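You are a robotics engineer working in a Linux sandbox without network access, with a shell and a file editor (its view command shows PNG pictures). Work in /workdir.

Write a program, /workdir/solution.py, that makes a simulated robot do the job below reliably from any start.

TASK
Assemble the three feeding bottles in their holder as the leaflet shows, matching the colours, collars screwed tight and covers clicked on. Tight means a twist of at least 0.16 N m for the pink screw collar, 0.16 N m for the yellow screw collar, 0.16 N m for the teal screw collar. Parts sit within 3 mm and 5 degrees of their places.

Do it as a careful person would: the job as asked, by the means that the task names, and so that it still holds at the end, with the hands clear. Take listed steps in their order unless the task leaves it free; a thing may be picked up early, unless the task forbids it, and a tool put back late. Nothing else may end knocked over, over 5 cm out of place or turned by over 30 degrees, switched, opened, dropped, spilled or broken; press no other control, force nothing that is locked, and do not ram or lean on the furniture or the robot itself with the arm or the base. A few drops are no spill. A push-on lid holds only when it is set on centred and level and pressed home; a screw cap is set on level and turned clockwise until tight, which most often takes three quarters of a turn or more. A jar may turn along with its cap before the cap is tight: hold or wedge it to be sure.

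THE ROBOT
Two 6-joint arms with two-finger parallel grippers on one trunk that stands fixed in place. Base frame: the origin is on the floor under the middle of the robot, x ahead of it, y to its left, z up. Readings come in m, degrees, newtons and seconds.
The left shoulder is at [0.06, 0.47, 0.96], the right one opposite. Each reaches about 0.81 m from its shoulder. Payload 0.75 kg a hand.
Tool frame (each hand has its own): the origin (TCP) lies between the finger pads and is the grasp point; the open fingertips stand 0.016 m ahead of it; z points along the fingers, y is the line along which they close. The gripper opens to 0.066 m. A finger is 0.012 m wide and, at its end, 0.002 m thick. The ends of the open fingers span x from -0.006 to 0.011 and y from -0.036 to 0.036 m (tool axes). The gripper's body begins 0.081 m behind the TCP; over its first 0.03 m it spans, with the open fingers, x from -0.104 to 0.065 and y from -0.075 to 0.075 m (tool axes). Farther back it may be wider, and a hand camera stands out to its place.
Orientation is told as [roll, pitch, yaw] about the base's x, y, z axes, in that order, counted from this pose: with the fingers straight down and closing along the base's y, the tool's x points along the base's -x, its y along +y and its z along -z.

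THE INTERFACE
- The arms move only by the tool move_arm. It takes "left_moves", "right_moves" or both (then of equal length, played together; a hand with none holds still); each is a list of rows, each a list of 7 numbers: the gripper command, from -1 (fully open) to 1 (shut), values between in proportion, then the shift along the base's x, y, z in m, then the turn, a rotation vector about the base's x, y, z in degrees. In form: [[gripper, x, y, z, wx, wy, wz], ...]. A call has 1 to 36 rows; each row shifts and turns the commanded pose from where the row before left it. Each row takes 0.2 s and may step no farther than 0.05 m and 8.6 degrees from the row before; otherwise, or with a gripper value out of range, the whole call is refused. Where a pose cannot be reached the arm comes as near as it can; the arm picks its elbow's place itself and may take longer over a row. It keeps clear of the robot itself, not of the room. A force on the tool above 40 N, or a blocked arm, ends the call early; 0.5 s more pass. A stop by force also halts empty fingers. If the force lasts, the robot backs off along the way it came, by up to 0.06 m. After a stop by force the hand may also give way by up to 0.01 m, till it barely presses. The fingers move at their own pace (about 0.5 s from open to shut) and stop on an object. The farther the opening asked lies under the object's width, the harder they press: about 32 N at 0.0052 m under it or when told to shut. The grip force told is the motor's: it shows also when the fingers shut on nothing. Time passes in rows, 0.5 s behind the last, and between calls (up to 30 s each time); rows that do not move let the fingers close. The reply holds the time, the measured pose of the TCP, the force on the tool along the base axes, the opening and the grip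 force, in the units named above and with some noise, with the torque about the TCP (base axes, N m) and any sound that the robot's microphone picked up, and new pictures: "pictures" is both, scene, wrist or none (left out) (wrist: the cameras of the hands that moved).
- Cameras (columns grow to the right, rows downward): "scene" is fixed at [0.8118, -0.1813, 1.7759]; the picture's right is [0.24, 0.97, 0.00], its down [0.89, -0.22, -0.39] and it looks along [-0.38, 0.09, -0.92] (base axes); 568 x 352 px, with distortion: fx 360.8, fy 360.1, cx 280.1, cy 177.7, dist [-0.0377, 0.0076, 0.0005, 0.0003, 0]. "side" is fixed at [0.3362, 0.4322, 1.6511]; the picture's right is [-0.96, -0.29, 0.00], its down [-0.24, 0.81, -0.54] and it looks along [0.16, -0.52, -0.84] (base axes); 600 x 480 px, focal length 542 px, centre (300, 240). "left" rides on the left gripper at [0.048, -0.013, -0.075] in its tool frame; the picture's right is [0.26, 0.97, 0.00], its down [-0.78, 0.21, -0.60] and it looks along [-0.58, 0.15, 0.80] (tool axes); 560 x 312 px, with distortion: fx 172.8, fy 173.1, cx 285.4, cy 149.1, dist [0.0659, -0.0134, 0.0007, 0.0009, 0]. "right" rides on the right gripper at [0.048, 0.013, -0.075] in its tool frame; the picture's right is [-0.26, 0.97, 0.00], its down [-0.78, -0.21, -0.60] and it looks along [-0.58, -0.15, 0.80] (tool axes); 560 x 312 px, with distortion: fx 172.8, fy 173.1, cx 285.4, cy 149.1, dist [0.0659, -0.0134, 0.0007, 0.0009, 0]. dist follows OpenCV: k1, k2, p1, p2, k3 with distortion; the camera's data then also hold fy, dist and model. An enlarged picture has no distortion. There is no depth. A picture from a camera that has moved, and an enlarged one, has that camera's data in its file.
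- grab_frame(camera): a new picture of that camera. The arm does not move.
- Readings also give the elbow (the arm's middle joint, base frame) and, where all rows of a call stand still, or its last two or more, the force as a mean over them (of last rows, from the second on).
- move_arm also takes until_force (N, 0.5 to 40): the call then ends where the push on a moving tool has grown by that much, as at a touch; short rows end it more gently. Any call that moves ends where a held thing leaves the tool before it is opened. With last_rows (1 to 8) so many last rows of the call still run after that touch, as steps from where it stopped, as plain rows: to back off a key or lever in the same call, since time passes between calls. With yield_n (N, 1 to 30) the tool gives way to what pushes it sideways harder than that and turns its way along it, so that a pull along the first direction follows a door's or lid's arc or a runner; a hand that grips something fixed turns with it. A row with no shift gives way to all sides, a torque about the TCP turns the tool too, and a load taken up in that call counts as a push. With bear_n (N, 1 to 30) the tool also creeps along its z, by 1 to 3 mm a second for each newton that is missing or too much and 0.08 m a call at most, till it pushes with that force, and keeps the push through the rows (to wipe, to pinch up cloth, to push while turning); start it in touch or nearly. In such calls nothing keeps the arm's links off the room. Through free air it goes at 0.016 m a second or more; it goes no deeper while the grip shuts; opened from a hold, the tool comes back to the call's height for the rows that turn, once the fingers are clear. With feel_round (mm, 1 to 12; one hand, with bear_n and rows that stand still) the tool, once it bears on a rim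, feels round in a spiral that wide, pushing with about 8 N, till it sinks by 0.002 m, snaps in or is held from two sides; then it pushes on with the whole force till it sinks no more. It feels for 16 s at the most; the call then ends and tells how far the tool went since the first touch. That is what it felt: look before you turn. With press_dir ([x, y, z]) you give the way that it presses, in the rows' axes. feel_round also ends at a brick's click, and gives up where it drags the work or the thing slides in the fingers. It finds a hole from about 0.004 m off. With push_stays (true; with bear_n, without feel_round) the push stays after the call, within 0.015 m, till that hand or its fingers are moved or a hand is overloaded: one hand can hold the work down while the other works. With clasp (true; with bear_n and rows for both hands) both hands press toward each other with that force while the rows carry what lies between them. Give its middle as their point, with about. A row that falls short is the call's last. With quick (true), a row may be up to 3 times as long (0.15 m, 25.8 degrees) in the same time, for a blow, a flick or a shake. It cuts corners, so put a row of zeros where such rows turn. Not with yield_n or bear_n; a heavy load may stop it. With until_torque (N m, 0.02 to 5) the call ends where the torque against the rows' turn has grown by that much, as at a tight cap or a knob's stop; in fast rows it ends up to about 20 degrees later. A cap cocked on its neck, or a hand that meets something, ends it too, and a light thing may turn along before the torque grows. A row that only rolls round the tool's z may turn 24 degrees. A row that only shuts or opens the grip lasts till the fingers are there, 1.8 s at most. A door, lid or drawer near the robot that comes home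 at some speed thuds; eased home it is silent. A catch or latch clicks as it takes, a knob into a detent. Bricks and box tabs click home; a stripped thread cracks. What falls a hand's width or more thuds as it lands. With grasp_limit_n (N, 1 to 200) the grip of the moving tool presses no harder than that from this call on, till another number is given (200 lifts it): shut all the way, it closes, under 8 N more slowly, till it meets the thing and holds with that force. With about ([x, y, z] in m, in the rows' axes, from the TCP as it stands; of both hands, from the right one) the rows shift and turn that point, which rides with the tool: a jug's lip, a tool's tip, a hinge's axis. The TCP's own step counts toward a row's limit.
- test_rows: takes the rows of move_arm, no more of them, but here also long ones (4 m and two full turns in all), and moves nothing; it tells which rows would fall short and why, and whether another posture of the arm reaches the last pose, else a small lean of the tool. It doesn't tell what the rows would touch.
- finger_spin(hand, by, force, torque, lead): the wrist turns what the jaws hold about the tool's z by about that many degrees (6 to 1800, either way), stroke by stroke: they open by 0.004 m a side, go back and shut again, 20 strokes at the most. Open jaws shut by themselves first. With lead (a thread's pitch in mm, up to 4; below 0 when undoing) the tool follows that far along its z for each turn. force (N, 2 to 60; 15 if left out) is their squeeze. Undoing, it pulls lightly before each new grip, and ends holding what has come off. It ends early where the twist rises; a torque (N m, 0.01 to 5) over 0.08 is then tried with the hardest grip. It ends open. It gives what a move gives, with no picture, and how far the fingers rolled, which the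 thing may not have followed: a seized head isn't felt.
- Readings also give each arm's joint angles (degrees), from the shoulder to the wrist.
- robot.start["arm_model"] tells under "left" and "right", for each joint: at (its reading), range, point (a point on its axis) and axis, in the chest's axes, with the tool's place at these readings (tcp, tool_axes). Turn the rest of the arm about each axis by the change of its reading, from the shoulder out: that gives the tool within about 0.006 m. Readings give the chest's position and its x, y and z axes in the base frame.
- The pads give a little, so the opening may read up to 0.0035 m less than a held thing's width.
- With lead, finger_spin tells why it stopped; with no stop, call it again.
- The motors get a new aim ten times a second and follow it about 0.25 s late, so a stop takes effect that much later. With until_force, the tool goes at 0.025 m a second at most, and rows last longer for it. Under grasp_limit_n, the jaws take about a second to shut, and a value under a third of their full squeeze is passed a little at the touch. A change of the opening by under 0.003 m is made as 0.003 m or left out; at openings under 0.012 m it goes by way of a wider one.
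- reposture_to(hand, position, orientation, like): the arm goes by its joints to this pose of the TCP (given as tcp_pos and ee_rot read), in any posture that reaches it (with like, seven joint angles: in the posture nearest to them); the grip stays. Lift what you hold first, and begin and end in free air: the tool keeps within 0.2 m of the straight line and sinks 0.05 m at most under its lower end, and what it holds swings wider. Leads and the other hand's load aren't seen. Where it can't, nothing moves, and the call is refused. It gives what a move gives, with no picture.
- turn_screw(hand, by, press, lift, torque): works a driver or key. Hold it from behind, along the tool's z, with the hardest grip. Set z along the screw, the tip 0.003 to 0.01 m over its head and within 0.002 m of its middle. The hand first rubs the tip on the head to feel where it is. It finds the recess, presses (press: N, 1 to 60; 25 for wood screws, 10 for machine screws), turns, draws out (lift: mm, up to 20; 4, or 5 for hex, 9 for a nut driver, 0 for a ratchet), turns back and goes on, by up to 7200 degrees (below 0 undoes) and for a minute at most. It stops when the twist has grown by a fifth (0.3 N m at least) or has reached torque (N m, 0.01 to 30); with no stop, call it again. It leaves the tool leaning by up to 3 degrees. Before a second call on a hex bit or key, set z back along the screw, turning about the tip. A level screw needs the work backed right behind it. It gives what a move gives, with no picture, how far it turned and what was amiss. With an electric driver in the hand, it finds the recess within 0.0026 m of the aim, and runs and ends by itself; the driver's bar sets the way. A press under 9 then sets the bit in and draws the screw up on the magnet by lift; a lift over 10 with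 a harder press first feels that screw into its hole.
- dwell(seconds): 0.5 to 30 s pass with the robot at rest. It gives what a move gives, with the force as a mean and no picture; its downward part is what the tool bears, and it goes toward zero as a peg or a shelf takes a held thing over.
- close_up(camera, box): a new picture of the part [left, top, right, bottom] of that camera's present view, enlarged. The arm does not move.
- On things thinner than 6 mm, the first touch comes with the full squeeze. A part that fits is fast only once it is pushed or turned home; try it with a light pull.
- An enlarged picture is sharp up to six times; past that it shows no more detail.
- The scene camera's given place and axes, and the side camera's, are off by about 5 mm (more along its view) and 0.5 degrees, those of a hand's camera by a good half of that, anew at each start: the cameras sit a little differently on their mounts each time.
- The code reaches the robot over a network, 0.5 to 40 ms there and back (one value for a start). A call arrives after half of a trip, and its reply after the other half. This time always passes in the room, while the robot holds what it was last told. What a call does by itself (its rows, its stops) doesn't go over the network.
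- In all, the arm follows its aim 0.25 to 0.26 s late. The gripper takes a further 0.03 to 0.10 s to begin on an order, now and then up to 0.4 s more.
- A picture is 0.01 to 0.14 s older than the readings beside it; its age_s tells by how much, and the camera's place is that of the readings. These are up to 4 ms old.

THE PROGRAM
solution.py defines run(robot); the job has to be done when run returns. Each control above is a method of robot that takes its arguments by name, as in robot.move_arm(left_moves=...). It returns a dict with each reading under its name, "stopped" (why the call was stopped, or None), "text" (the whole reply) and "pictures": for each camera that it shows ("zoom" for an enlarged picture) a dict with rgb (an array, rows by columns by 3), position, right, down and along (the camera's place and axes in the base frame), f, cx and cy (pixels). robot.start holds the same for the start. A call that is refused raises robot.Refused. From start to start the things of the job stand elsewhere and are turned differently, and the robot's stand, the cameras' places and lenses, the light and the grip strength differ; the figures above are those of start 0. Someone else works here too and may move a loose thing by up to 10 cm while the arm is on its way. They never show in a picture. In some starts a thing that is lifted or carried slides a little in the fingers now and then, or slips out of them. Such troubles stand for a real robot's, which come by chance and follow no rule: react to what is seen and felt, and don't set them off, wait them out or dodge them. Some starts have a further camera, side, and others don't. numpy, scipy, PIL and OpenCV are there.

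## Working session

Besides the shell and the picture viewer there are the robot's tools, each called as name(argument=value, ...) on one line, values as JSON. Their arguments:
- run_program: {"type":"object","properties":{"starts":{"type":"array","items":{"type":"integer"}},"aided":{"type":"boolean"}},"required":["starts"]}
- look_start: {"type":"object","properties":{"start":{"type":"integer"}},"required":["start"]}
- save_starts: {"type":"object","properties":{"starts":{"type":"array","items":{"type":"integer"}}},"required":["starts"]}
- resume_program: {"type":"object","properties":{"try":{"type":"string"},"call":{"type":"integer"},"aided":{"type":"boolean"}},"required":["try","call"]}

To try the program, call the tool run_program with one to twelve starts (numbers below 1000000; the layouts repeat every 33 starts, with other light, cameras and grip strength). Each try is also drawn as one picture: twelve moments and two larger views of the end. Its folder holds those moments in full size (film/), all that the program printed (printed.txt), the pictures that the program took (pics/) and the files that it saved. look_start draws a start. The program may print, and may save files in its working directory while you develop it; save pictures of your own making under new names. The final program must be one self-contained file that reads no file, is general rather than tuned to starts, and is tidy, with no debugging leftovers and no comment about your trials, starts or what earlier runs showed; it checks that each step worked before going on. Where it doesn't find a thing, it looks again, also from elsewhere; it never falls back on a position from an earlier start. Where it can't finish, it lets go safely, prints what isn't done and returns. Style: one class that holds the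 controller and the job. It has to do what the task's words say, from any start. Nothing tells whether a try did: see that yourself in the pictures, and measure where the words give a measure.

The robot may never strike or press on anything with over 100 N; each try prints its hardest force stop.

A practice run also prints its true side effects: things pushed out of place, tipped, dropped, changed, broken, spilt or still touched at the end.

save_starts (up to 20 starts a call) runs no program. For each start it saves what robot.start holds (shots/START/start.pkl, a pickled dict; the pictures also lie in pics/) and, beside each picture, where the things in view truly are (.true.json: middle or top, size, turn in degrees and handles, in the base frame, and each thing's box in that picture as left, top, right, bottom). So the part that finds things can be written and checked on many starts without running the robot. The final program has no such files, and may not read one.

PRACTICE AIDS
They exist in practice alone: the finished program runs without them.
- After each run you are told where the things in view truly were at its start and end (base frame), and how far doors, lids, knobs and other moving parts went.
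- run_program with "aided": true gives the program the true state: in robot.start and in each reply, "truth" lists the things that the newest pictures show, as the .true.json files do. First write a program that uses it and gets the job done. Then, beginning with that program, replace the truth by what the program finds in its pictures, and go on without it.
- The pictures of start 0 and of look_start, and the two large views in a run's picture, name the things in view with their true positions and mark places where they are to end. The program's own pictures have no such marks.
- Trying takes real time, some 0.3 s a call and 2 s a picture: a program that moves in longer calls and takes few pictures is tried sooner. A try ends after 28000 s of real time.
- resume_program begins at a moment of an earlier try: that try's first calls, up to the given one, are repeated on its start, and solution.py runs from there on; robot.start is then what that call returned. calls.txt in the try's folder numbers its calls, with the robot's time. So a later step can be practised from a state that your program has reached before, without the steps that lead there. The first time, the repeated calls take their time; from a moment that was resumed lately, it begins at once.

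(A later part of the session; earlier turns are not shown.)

View /workdir/dev/v/m.png

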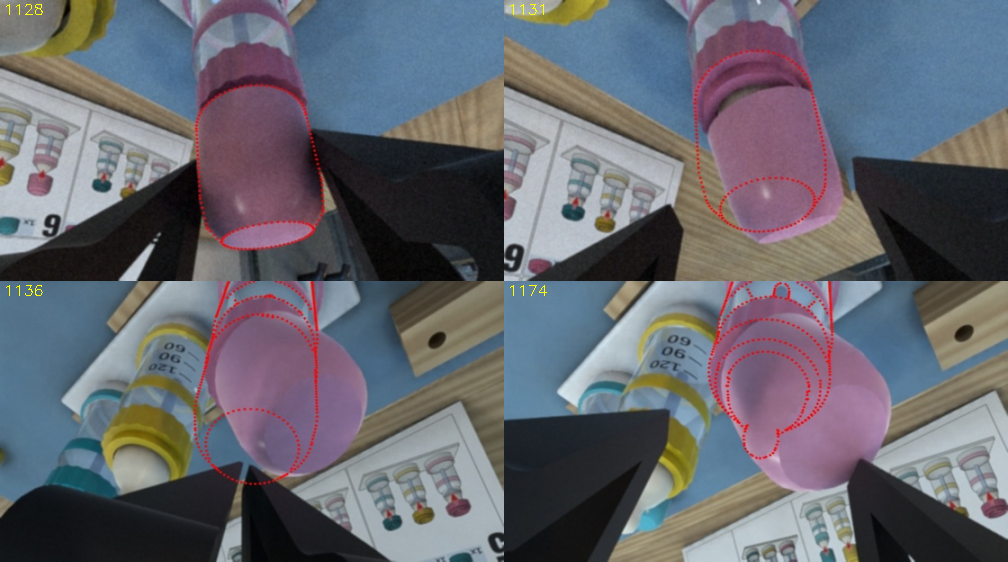

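```bash
cd /workdir; awk '$2>=246 && $2<=470' runs/021_start105/log.txt | grep -v -E "lined|stack|down|inspect" | cut -c1-190; echo; awk '$2>=1150 && $2<=1300' runs/021_start107/log.txt | grep -v -E "lined|stack" | cut -c1-160 | tail -32
```

```text
 193   246  MISHAP the tube does not go onto the teal bottle's place @ advance:1827 seat:1679
 193   246  ===== tube 3 real 515 cpu 31
 195   249  aside 1.301 [0.417 0.304 0.751] [-0.17  -0.967  0.191]
 216   268  surveyed 12 of 12 pcov:t1/q0.90 tcov:t1/q0.89 ycov:t1/q0.87 tub:t79/q0.79 ycol:t0/q0.71 tcol:t0/q0.71 tea:t2/q0.56 tea:t1/q0.55 tea:t29/q0.44 pcol:t22/q0.38 tub:t79/q0.26 tub:t57
 216   268  plan left 0.492 True 36.200 45.000
 218   280  locate tube d [-0.8 -0.2  2.6  0.2 -0.1 -0.5] 0.86 0.93 at [-34.1 269.5  19.8] tilt 79.2
 220   282  locate tube d [-0.1  0.4  0.3 -0.2  0.  -0.1] 0.82 0.93 at [-34.2 269.9  20.1] tilt 78.9
 223   285  gripped 34.400 12.100 [-0.199  0.124  0.222]
 226   287  seat cost 0.468
 270   326  seated tube d [-1.1  0.9  0.8 -0.2 -0.3 -0. ] 0.46 0.98 at [ 24.4 -81.3  40.4] tilt 0.4
 270   326  ===== tube 2 real 726 cpu 40
 270   326  plan left 0.641 True 36.200 50.000
 272   330  locate tube d [ -0.1 -11.3   8.  -53.   20.3  -0.2] 0.57 0.35 at [103.  145.6  75.3] tilt 0.2
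 272   330  MISHAP a tube is not where it was seen @ advance:1825 pick:1590 locate:1487
 272   330  ===== tube 2 real 732 cpu 40
 289   340  surveyed 11 of 11 pcov:t1/q0.90 tcov:t1/q0.89 ycov:t0/q0.87 tcol:t1/q0.74 ycol:t0/q0.71 tea:t2/q0.57 tea:t1/q0.56 tea:t29/q0.43 pcol:t17/q0.38 tub:t79/q0.26 tub:t57/q0.24
 289   340  plan left 0.647 True 36.200 50.000
 291   352  locate tube d [  3.   -9.2 -11.3 -74.8   0.2 -42.4] 0.54 0.28 at [105.8 147.7  56.2] tilt 44.4
 291   352  MISHAP a tube is not where it was seen @ advance:1825 pick:1590 locate:1487
 291   352  ===== tube 2 real 769 cpu 46
 308   362  surveyed 11 of 11 pcov:t1/q0.90 tcov:t1/q0.89 ycov:t0/q0.87 ycol:t0/q0.71 tcol:t1/q0.72 pcol:t19/q0.57 tea:t2/q0.57 tea:t1/q0.56 tea:t29/q0.46 tub:t79/q0.27 tub:t56/q0.20
 308   362  plan left 0.582 True 36.200 50.000
 310   373  locate tube d [ -0.  -18.2  12.2 -51.6  22.   -0.1] 0.40 0.20 at [103.9 140.7  75.9] tilt 0.2
 310   373  MISHAP a tube is not where it was seen @ advance:1825 pick:1590 locate:1487
 310   373  ===== tube 2 real 808 cpu 51
 327   383  surveyed 11 of 11 pcov:t1/q0.90 tcov:t1/q0.89 ycov:t0/q0.87 tcol:t1/q0.73 ycol:t0/q0.71 pcol:t19/q0.58 tea:t2/q0.59 tea:t1/q0.56 tea:t29/q0.46 tub:t79/q0.27 tub:t55/q0.21
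 327   383  plan left 0.568 True 36.200 50.000
 329   395  locate tube d [ -0.3 -10.   -6.  -94.8  37.2  -3.9] 0.51 0.28 at [103.7 149.1  57.6] tilt 46.8
 329   395  MISHAP a tube is not where it was seen @ advance:1825 pick:1590 locate:1487
 329   395  ===== tube 2 real 847 cpu 57
 395   436  surveyed 11 of 11 pcov:t0/q0.82 ycov:t0/q0.81 tcov:t0/q0.81 ycol:t1/q0.73 pcol:t19/q0.69 tcol:t0/q0.69 tea:t0/q0.51 tea:t2/q0.51 tea:t29/q0.49 tub:t2/q0.31 tub:t79/q0.29
 395   436  plan left 0.104 True 36.200 30.000

1117  1193  inspect teat d [ 0.   0.   0.  -0.1 -0.1 -0. ] 0.97 0.93 in hand [-8.9 -1.3 10.5] axis [-0.936 -0.161 -0.314]
1117  1193  down [ 0.8 -0.2  9.2  0.8 -0.6 -0.2] [-2.4, -1.3, 5.5]
1120  1195  inspect teat d [-0.  -0.  -0.1 -0.1  0.5 -0. ] 0.97 0.82 in hand [-8.8 -1.2 10.5] axis [-0.938 -0.165 -0.306]
1124  1198  inspect teat d [ 0.1  0.1 -0.2 -1.8  2.9  0. ] 0.95 0.93 in hand [-8.7 -1.2 10.7] axis [-0.954 -0.171 -0.248]
1124  1198  down [-0.  -0.5  9.  -1.1  2.4 -0.1] [-5.0, -4.5, 7.9]
1127  1200  inspect teat d [ 0.9  0.6  0.3 -0.2 -0.2  0. ] 0.97 0.92 in hand [-9.3 -1.4 11.7] axis [-0.954 -0.165 -0.249]
1130  1202  inspect teat d [ 1.4  1.   0.3 -1.5  3.1  0. ] 0.99 0.95 in hand [-9.9 -1.5 13.3] axis [-0.966 -0.177 -0.191]
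1130  1202  down [ 0.9  0.5  9.5 -0.9  2.2 -0.2] [-3.6, -2.9, 8.0]
1133  1204  inspect teat d [ 0.3  0.2  0.1 -0.2  0.3  0. ] 0.99 0.95 in hand [-10.   -1.5  13.6] axis [-0.967 -0.177 -0.184]
1139  1208  inspect teat d [ 0.1  0.2 -0.  -0.1  0.1 -0. ] 0.99 0.94 in hand [-10.1  -1.5  13.8] axis [-0.968 -0.176 -0.181]
1139  1208  down [-0.2 -0.5  9.5  0.5 -0.6 -0.1] [-3.4, -3.6, 6.7]
1140  1209  MISHAP the teat does not go onto the yellow bottle's place @ advance:1827 seat:1679
1140  1209  ===== teat 2 real 3218 cpu 204
1143  1212  aside 2.957 [0.378 0.075 0.748] [0. 0. 1.]
1146  1224  inspect teat d [ 0.1 -0.9  0.2  0.3  0.2 -0.1] 0.99 0.99 in hand [-9.6 -1.4 13. ] axis [-0.966 -0.179 -0.187]
1165  1236  surveyed 8 of 8 pcov:t0/q0.88 tcov:t0/q0.64 ycov:t0/q0.63 ycol:t0/q0.71 tcol:t1/q0.66 pcol:t0/q0.62 tea:t1/q0.58 tea:t1/q0.52
1165  1236  plan right 0.077 True 30.200 25.000
1166  1247  MISHAP stopped in row 21 (right hand): the force on the tool passed its limit at 43 N (the readings are from after the stop); the commanded pose is 
1166  1247  ===== teat 2 real 3312 cpu 211
1184  1257  surveyed 8 of 8 pcov:t0/q0.89 ycov:t0/q0.68 tcov:t1/q0.65 ycol:t1/q0.71 tcol:t1/q0.69 pcol:t1/q0.62 tea:t2/q0.58 tea:t1/q0.52
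1184  1257  plan right 0.700 True 30.200 20.000
1186  1268  locate teat d [ 6.6 -1.8  3.6 -0.8  0.   0. ] 0.53 0.97 at [-142.5 -212.    15.8] tilt 0.9
1186  1268  plan right 0.401 True 30.200 20.000
1188  1270  locate teat d [-0.2  0.3 -0.4  0.4  0.2 -0. ] 0.52 0.95 at [-142.7 -211.8   15.4] tilt 1.3
1190  1271  locate teat d [ 0.2 -0.5 -0.  -0.3 -0.6 -0. ] 0.42 0.98 at [-142.5 -212.2   15.4] tilt 0.8
1194  1276  gripped 31.800 5.100 [ 0.233  0.767 -0.966]
1197  1278  inspect teat d [1.1 1.1 0.8 1.1 0.3 0. ] 0.83 0.92 in hand [-1.1  0.7  6.6] axis [-0.355 -0.012 -0.935]
1197  1278  seat cost 0.006
1199  1283  inspect teat d [ 0.3  0.  -0.6  1.4 -1.1 -0. ] 0.85 0.96 in hand [-1.1  0.5  7.2] axis [-0.325 -0.016 -0.946]
1201  1284  inspect teat d [-0.  -0.2 -0.3  0.9 -0.1  0. ] 0.85 0.93 in hand [-0.9  0.4  7.4] axis [-0.313 -0.027 -0.949]
1203  1287  MISHAP stopped in row 5 (right hand): the held thing left the tool; the commanded pose is now the measured one @ advance:1827 seat:1671 move_line:10
1203  1287  ===== teat 2 real 3414 cpu 218
```

```bash
cd /workdir; awk '($1>=1141 && $1<=1168)||($1>=1200&&$1<=1204)' runs/021_start107/calls.log | cut -c1-260; cat dev/src/40_vision.py | sed -n 250,489p
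```

```text
1141 move_arm l 1 g-0.22 [ 1.6  1.5  1.3 -0.2  0.2  0.2] {} t 1210.2 [ 203.   612.3 1029.1] [-0.1, -7.6, 45.1] F [-2.3 -1.8 -3.7] M [ 0.03 -0.09 -0.05] gap 40.6 0.0  left joints allow a turn about the tool's z of: [170.0, -170.0]
1142 move_arm r 1 g1.00 [ 0.1  0.4 -0.1 -0.   0.1  0.1] {} t 1210.9 [489.9 -28.5 885.9] [-57.1, -73.9, 97.7] F [ 0.2  0.1 -1.1] M [ 0.11 -0.12 -0.05] gap 35.3 9.7  right joints allow a turn about the tool's z of: [10.0, -330.0]
1143 move_arm r 4 g1.00 [ 0.7 -1.  42.1  0.6 -0.8 -0.3] {} t 1212.2 [492.1 -27.5 922. ] [-59.4, -73.9, 99.6] F [ 3.2  3.7 -4.3] M [ 0.06 -0.11  0.03] gap 35.3 9.4  right joints allow a turn about the tool's z of: [20.0, -330.0]
1144 move_arm r 36 g1.00 [-66.8  18.  -32.1 -21.6  66.4   5.9] {} t 1220.7 [424.3 -13.1 909. ] [-8.5, -24.1, 87.1] F [-5.6 -7.2 -0.1] M [ 0.05 -0.1  -0.04] gap 35.3 9.2  right joints allow a turn about the tool's z of: [210.0, -130.0]
1145 move_arm r 13 g1.00 [ -57.9   68.  -128.4   21.3    5.2   24.6] {} t 1223.8 [368.7  57.2 787.7] [-7.1, -46.1, 111.7] F [1.5 0.7 1.2] M [-0.06  0.08  0.12] gap 35.3 9.3  right joints allow a turn about the tool's z of: [280.0, -70.0]
1147 move_arm r 3 g1.00 [  3.7   7.4 -16.7   0.3  -2.2   0.2] {} t 1225.4 [370.7  61.2 765.3] [-9.1, -45.3, 113.3] F [-3.1 -4.9  2. ] M [-0.05  0.07  0.1 ] gap 35.3 9.4  right joints allow a turn about the tool's z of: [280.0, -60.0]
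1148 move_arm r 2 g1.00 [-0.1  1.7 -4.7  0.2 -0.2  0.1] {} t 1226.3 [370.6  62.7 762.3] [-9.2, -45.5, 113.3] F [-5.1 -7.5  5.6] M [-0.03  0.07  0.1 ] gap 35.3 9.7  right joints allow a turn about the tool's z of: [280.0, -60.0]
1149 move_arm r 1 g1.00 [ 0.  -0.1 -2.  -0.2 -0.4  0.3] {} t 1227.0 [371.2  64.6 761.6] [-10.6, -45.4, 114.4] F [-3.5 -6.9  5.9] M [0.04 0.19 0.12] gap 35.3 9.5  right joints allow a turn about the tool's z of: [280.0, -60.0]
1150 move_arm r 1 g-0.22 [0. 0. 0. 0. 0. 0.] {} t 1227.9 [371.6  64.5 760.9] [-10.3, -45.3, 114.0] F [-4.2 -5.8  4.5] M [ 0.03  0.02 -0.08] gap 40.3 0.0  right joints allow a turn about the tool's z of: [280.0, -60.0]
1151 move_arm r 5 g-0.22 [  7.8 -12.7  63.8   1.6  -1.5  -0.1] {} t 1229.5 [374.7  51.4 800.7] [-11.0, -45.4, 115.1] F [ 5.6  5.2 -4.1] M [ 0.05 -0.06 -0.12] gap 40.3 0.0  right joints allow a turn about the tool's z of: [280.0, -60.0]
1152 move_arm r 30 g-0.22 [-175.6 -663.5  213.6  -25.5   42.2 -148.9] {} t 1236.0 [ 204.8 -607.2 1041.7] [-1.2, -7.6, -44.4] F [ 3.7 -2.4  2.9] M [0.11 0.11 0.02] gap 40.3 0.0  right joints allow a turn about the tool's z of: [170.0, -170.0]
1166 move_arm r 26 g-0.40 [ 172.   661.2 -228.4    0.   -12.8  108.9] {} t 1247.1 [494.4 -97.3 891.1] [-5.6, -20.9, 46.2] F [4.9 4.5 2.8] M [ 0.06 -0.14  0.  ] gap 46.3 0.2 stopped in row 21 (right hand): the force on the tool passed its limit at 43 N (the rea
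1167 move_arm l 1 g-0.22 [ 1.2  0.9  2.2  0.1 -0.  -0.2] {} t 1248.3 [ 204.6  613.4 1032.4] [0.0, -7.7, 45.0] F [-3.1 -1.9 -3.4] M [ 0.09 -0.12  0.03] gap 40.6 0.0  left joints allow a turn about the tool's z of: [170.0, -170.0] | stops so far: 1, the hardest 
1168 move_arm r 1 g-0.40 [-0.2 -1.3 -0.2 -0.   0.3 -0.1] {} t 1249.5 [ 493.8 -100.2  890.5] [-5.5, -20.5, 45.8] F [5.5 4.8 3.1] M [-0.04 -0.07  0.02] gap 46.3 0.2  right joints allow a turn about the tool's z of: [170.0, -170.0] | stops so far: 1, the hardest 
1200 move_arm r 1 g1.00 [-0.1  0.2 33.1  1.  -3.2  0.1] {} t 1283.8 [515.1 -45.6 900.3] [-6.4, -17.5, 48.5] F [ 5.6  5.  -3. ] M [ 0.09 -0.05  0.  ] gap 30.4 5.2  right joints allow a turn about the tool's z of: [170.0, -170.0] | stops so far: 1, the hardest a
1202 move_arm r 1 g1.00 [-4.  -0.6 -2.8 -1.   0.4  0. ] {} t 1284.8 [512.1 -45.7 900.9] [-6.8, -17.2, 48.7] F [ 8.5  9.1 -0.4] M [ 0.13 -0.05  0.02] gap 30.4 5.1  right joints allow a turn about the tool's z of: [170.0, -170.0] | stops so far: 1, the hardest a
1203 move_arm r 6 g1.00 [ -2.4  -1.7 -46.1  -2.5   2.3  -0. ] {} t 1287.3 [508.2 -44.2 883.2] [-6.7, -16.1, 48.8] F [0.  1.4 2.5] M [ 0.    0.02 -0.04] gap 0.8 0.1 stopped in row 5 (right hand): the held thing left the tool; the commanded pose is now the measu
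1204 move_arm l 1 g-0.22 [1.3 0.8 2.7 0.1 0.1 0. ] {} t 1288.0 [ 205.3  613.8 1035. ] [0.1, -7.7, 45.0] F [-2.3 -1.8 -3.2] M [ 0.06 -0.13 -0.03] gap 40.6 0.0  left joints allow a turn about the tool's z of: [170.0, -170.0] | stops so far: 1, the hardest at 43 
        pose = fit.T @ frame(pivot)
        jacobian, moved, step = np.c_[slope, np.cross(points - pose[:3, 3], slope)], difference(pose, start), np.zeros(6)
        sharp = np.maximum(0.6, grain * norm(slope))
        for share in (0.6, 0.35, 0.2, 0.15):
            scale = np.maximum(share * reach, sharp)
            trust = weight / (1 + ((offset - jacobian @ step) / scale) ** 2) ** 2 / (8 * scale ** 2)
            information = jacobian.T @ (jacobian * trust[:, None]) + prior
            step = np.linalg.solve(information, jacobian.T @ (trust * offset) - prior @ moved)
        good = (weight > 0) & clear & (np.abs(offset - jacobian @ step) < 2 * sharp)
        fit = Record(T=displaced(pose, step) @ frame(-pivot), support=good.sum() / max(clear.sum(), 20),
                     count=int(good.sum()), information=information)
    return fit


# ---------------------------------------------------------------- finding shapes by their colours

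def stencil(shape, elevation):
    """How a shape looks from that many degrees above its equator: flat points, their paints and weights.

    Points with negative weights form a halo round it, where its paint should not be.
    """
    if elevation not in shape.stencils:
        sight = np.array([np.cos(elevation * DEG), 0, np.sin(elevation * DEG)])
        axes = np.array([[0, 1, 0], [-sight[2], 0, sight[0]]])
        facets = []
        for start, end, normal, paint in zip(shape.start, shape.end, shape.normal, shape.paint):
            lower, upper, normals = (circle(*ring, 24) for ring in (start, end, normal))
            for k in np.flatnonzero((normals + np.roll(normals, 1, 0)) @ sight > 0):
                facet = np.array([lower[k - 1], lower[k], upper[k], upper[k - 1]]) - shape.middle
                facets.append(((paint != shape.main_paint, facet.mean(0) @ sight), facet @ axes.T, paint))
        image = np.zeros((141, 141), np.uint8)
        for _, facet, paint in sorted(facets, key=lambda entry: entry[0]):
            cv2.fillConvexPoly(image, np.int32((facet / MM + 70) * 16), int(paint), shift=4)
        gap = cv2.distanceTransform(np.uint8(image == 0), cv2.DIST_L2, 3)
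        pitch = 4 if shape.main_paint == PAINT["glass"] else 3
        rows, columns = np.nonzero(((gap == 0) | ((gap > 2) & (gap < 7)))[1::pitch, 1::pitch])
        rows, columns = rows * pitch + 1, columns * pitch + 1
        paints = image[rows, columns]
        weights = np.where(paints == 0, -0.6, np.where(paints == shape.main_paint, 1, 2.5)) * pitch ** 2
        shape.stencils[elevation] = (np.c_[columns - 70, rows - 70] * MM, np.where(paints, paints, shape.main_paint),
                                     weights)
    return shape.stencils[elevation]


def likeness(views, shape, T, shifts=np.zeros((1, 3))):
    """For each shift of pose T: the area (mm^2) of colour that the shape explains, and that as a share."""
    middle, axis = apply(T, shape.middle), T[:3, 2]
    total, sight_share, area = 0, 0, 0
    for view in views:
        sight = unit(view.T[:3, 3] - middle)
        flat, paints, weights = stencil(shape, 6 * int(round(np.arcsin(np.clip(sight @ axis, -1, 1)) / (6 * DEG))))
        sideways = unit(np.cross(axis, sight) + 1e-9)
        pixels = project(view, middle + flat @ np.array([sideways, np.cross(sight, sideways)]) + shifts[:, None])
        columns, rows = np.moveaxis(np.clip(pixels + 0.5, 0, view.size - 1).astype(int), -1, 0)
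        seen, body = view.seen[rows, columns] * in_view(view, pixels, 0), np.maximum(weights, 0)
        total = total + (seen * (PAINT_ODDS[view.code[rows, columns], paints] - 0.3 * (weights > 0))) @ weights
        sight_share, area = sight_share + seen @ body / body.sum(), area + seen @ body
    return total / np.maximum(sight_share, 1), total / (0.7 * np.maximum(area, 300)) * np.minimum(2 * sight_share, 1)


def grid_shifts(radius, pitch):
    line = np.arange(-round(radius / pitch), round(radius / pitch) + 1) * pitch
    shifts = np.stack(np.meshgrid(line, line, [0.0]), -1).reshape(-1, 3)
    return shifts[norm(shifts) < radius + pitch / 2]


def search(views, kind, shape, place, radius, board):
    """For each way that the part can rest, its best pose near a place, as (area explained, pose), best first."""
    def best(anchor, headings, tilts, supports, shifts):
        options = []
        for heading in headings if tilts[0] % 180 else [0]:
            T = resting_pose(shape, anchor, heading, tilts, board, supports)
            scores = likeness(views, shape, T, shifts)[0]
            options.append((scores.max(), heading, frame(shifts[scores.argmax()]) @ T))
        return max(options, key=lambda option: option[0])

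    def uneven(anchor, supports, span):
        return np.ptp(ground_height(apply(inverse(board), anchor + grid_shifts(span, span / 3)), supports)) > 0

    results = []
    for tilt, low, high in RESTS[kind]:
        leaning = 0 < tilt < 60
        supports = (BOARD, JIG, RACK) if leaning and kind == "tube" else (BOARD, JIG)
        props = supports[1:] if kind == "tube" else supports
        if leaning and not uneven(place, props, radius + 0.025):
            continue
        count = 24 if shape.height > 0.06 else 8 if leaning else 12
        pitch = 2 * np.pi / count
        _, heading, T = best(place, np.arange(count) * pitch, [tilt], None, grid_shifts(radius, max(radius / 4, 5 * MM)))
        anchor = apply(T, shape.anchor)
        if leaning and not uneven(anchor, props, 0.025):
            continue
        score, _, T = best(anchor, heading + np.arange(-2, 3) * pitch / 3, np.arange(low, high + 1, 3),
                           supports if tilt % 180 else None, grid_shifts(8 * MM, 2 * MM))
        results.append((score, T))
    return sorted(results, key=lambda result: -result[0])


def blobs(view, paint, height, count):
    """Places at that height where a paint gathers, strongest first."""
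    per_metre = view.f[0] / abs(view.T[2, 3] - height)
    size = int(per_metre * (0.04 if paint == PAINT["glass"] else 0.024)) | 1
    density = cv2.blur(paint_map(view, paint), (size, size))
    places = []
    for _ in range(count):
        _, peak, _, pixel = cv2.minMaxLoc(density)
        if peak < 0.15:
            break
        places.append(point_at_height(view, np.array(pixel, float), height))
        cv2.circle(density, pixel, int(1.2 * size), 0, -1)
    return places


def overlap(a, b):
    """Whether two parts would take up the same room."""
    points = apply(inverse(b.T) @ a.T, np.vstack([a.shape.skin, a.shape.anchor]))
    return norm(a.T[:3, 3] - b.T[:3, 3]) < 0.2 and shape_distance(b.shape, points).min() < -7 * MM


def search_widths(views, place, widest):
    """Narrowing search widths in pixels, from so many mm down, for something at a place."""
    per_metre = max(view.f[0] / norm(view.T[:3, 3] - place) for view in views)
    return np.maximum(per_metre * MM * np.array([w for w in (9, 6, 4, 2.5, 1.5, 1) if w <= widest]), 2)


def sharpen(views, shape, T, spread, others=(), widest=6, squeeze=(UP, 1)):
    """A part's pose fitted to its edges, with measures of how well edges and colours agree."""
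    fit = align(views, squeezed(stack_edges([(shape, 0)], others), *squeeze), T, shape.anchor, spread,
                search_widths(views, T[:3, 3], widest), 0.25 * MM)
    (area,), (share,) = likeness(views, shape, fit.T)
    return Record(shape=shape, T=fit.T, support=fit.support, share=share, score=area * fit.support,
                  quality=share * fit.support)


def rest_spread(T):
    return [0.006, 0.006, 0.004] + [0.06 if abs(T[2, 2]) > 0.999 else 0.2] * 3


def fit_part(views, kind, shape, place, radius, board, others=(), tries=2):
    """The part's best fitting poses near a place, found by colour and sharpened on its edges, best first."""
    options = search(views, kind, shape, place, radius, board)
    finds = [sharpen(views, shape, T, rest_spread(T), others) for score, T in options[:tries]
             if score > max(0.6 * options[0][0], 0) and likeness(views, shape, T)[1][0] > 0.15]
    return sorted(finds, key=lambda find: -find.score)


def find_parts(views, wanted, board):
    """Finds for the wanted (kind, colour) pairs, as far as the views show them."""
    finds = []
    for kind, colour in sorted(set(wanted), key=str):
        shape, places = SHAPES[kind, colour], []
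        for view in views:
            height = board[2, 3] + (0.035 if kind == "bottle" else 0.018)
            for place in blobs(view, shape.main_paint, height, 3 if kind in ("collar", "cover") else 7):
                if all(norm(place - other) > 0.015 for other in places):
                    places.append(place)
        for place in places:
            for find in fit_part(views, kind, shape, place, 0.03 if kind == "bottle" else 0.018, board)[:1]:
                find.kind, find.colour = kind, colour
                finds.append(find)
    chosen, wanted = [], list(wanted)
    for find in sorted(finds, key=lambda find: -find.quality * find.score ** 0.5 if find.score > 0 else 0):
        if find.quality > 0.1 and (find.kind, find.colour) in wanted and not any(overlap(find, c) for c in chosen):
            wanted.remove((find.kind, find.colour))
            chosen.append(find)
    return chosen


# ---------------------------------------------------------------- the board and the leaflet

def rough_board(view, height):
    """Pose of the blue mat in a view that need not be colour balanced."""
    pitch = 0.005
    ground = np.stack(np.meshgrid(np.arange(0.1, 0.95, pitch), np.arange(-0.7, 0.7, pitch), [height], indexing="ij"),
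                      -1)[:, :, 0]
    pixels = project(view, ground)
    blue = np.float32(np.clip(10 * blueness(sample(view.rgb, pixels)), -1, 1) * in_view(view, pixels))
    cells = np.moveaxis(np.mgrid[-50:51, -80:81], 0, -1) * pitch
    options = []
    for yaw in np.arange(-15, 16, 2.5) * DEG:
        outside = (np.abs(cells @ turn(2, yaw)[:2, :2]) - BOARD[1][:2]).max(-1)
        kernel = np.select([outside < -0.03, outside < 0, outside < 0.025], [0.2, 1, -1]).astype(np.float32)
        _, score, _, (column, row) = cv2.minMaxLoc(cv2.filter2D(blue, -1, kernel, borderType=cv2.BORDER_CONSTANT))
        options.append((score, frame(ground[row, column]) @ turn(2, yaw)))
    return max(options, key=lambda option: option[0])[1]


def blueness(rgb):
    return (rgb[..., 2] - rgb[..., 0]) / (rgb.sum(-1) + 90)


def mat_colour(view, board):
    """The colour that the mat has in a view, or None if too little of it shows."""
    points = apply(board, np.moveaxis(np.mgrid[-0.14:0.14:0.01, -0.33:0.33:0.01, 0:1], 0, -1)[:, :, 0])
    pixels = project(view, points)
    colours = sample(view.rgb, pixels)[in_view(view, pixels) & (depth(view, points) > 0) & (sample(view.seen, pixels) > 0.5)]
    if len(colours) < 100:
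        return None
    return np.median(colours[blueness(colours) >= 0.5 * np.percentile(blueness(colours), 90)], 0)


def leaflet_points(rise, side):
    """Points on the sheet, from the middle of its lower edge."""
    rise, side = np.broadcast_arrays(rise, side)
    return np.stack([rise * np.cos(LEAFLET_SLOPE), side, rise * np.sin(LEAFLET_SLOPE)], -1).reshape(-1, 3)


def find_leaflet(views, board):
    """Pose of the lower edge of the leaflet that stands behind the board, or None."""
    height, half = LEAFLET_SIZE[0], LEAFLET_SIZE[1] / 2
    rise, side = np.linspace(0.008, 0.7 * height, 12)[:, None], np.linspace(0.008 - half, half - 0.008, 24)
    rim = np.vstack([leaflet_points(0.008, side), leaflet_points(rise, side[[0, -1]])])
    beside = np.vstack([leaflet_points(0, side) - [0.012, 0, 0], leaflet_points(rise, side[[0, -1]] * 1.1)])
    shifts = np.moveaxis(np.mgrid[0.16:0.34:0.005, -0.4:0.4:0.008, 0:1], 0, -1).reshape(-1, 3) - UP * BOARD_THICKNESS
    maps = [paint_map(view, PAINT["glass"]) + paint_map(view, PAINT["cream"]) / 2 - paint_map(view, PAINT["wood"])
            for view in views]
    options = []
    for yaw in np.arange(-24, 25, 2) * DEG:
        scores = 0
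        for view, whiteness in zip(views, maps):
            for points, sign in ((rim, 1), (beside, -1)):
                pixels = project(view, apply(board, apply(turn(2, yaw), points) + shifts[:, None]))
                scores = scores + sign * (sample(whiteness, pixels) * in_view(view, pixels)).mean(1)
        options.append((scores.max(), board @ frame(shifts[scores.argmax()]) @ turn(2, yaw)))
    score, pose = max(options, key=lambda option: option[0])
    return pose if score > 0.5 else None


def hide_surroundings(view, board, leaflet):
    """Leave out the holder, the leaflet and, beyond the table, all that has no strong colour."""
    pixels = np.moveaxis(np.mgrid[:view.size[0]:4.0, :view.size[1]:4.0], 0, -1).swapaxes(0, 1)
    ground = apply(inverse(board), point_at_height(view, pixels, board[2, 3] - BOARD_THICKNESS))
    table = cv2.resize(np.uint8((np.abs(ground - TABLE[0]) < TABLE[1])[..., :2].all(-1)), tuple(view.size.tolist()))
    view.seen *= np.maximum(table, sum(paint_map(view, PAINT[paint]) for paint in COLOURS + ("blue",)).clip(0, 1))
    hide(view, apply(board, box_corners(*HOLDER)))
    for colour, place in RING_PLACES.items():
        hide(view, apply(board @ place, SHAPES["ring", colour].skin))
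    if leaflet is not None:
        sheet = leaflet_points(np.array([[0], [LEAFLET_SIZE[0] + 0.02]]), np.array([-0.5, 0.5]) * LEAFLET_SIZE[1])
        hide(view, apply(leaflet, np.vstack([sheet, sheet * [1.7, 1, 0]])), 4)
```

```bash
cd /workdir; ls dev dev/src; wc -l dev/src/*.py; cat solution.py
```

```text
dev:
__pycache__
ba.py
ba2.py
build.py
cal1.pkl
colours.py
devjob.py
downs.py
fitcol.py
job.py
kin.py
lg.sh
models.py
mon.sh
montage.py
mv.py
plotlay.py
rect.py
src
src_0031
sub.py
t1.py
t10.py
t2.py
t3.py
t4.py
t5.py
t6.py
t7.py
t8.py
t9.py
truth.py
u1.py
u2.py
u3.py
u4.py
u5.py
u6.py
u7.py
u8.py
u9.py
v
vis.py
w1.py
w2.py
w3.py
w4.py
w5.py
w6.py

dev/src:
10_geometry.py
20_colours.py
30_shapes.py
40_vision.py
50_hand.py
60_job.py
70_plan.py
80_act.py
   127 dev/src/10_geometry.py
    60 dev/src/20_colours.py
   119 dev/src/30_shapes.py
   489 dev/src/40_vision.py
   101 dev/src/50_hand.py
   390 dev/src/60_job.py
   184 dev/src/70_plan.py
   424 dev/src/80_act.py
  1894 total
import sys; sys.path.insert(0,'/workdir/dev')
from devjob import *
def run(robot): main(robot,lambda j:j.work())
```

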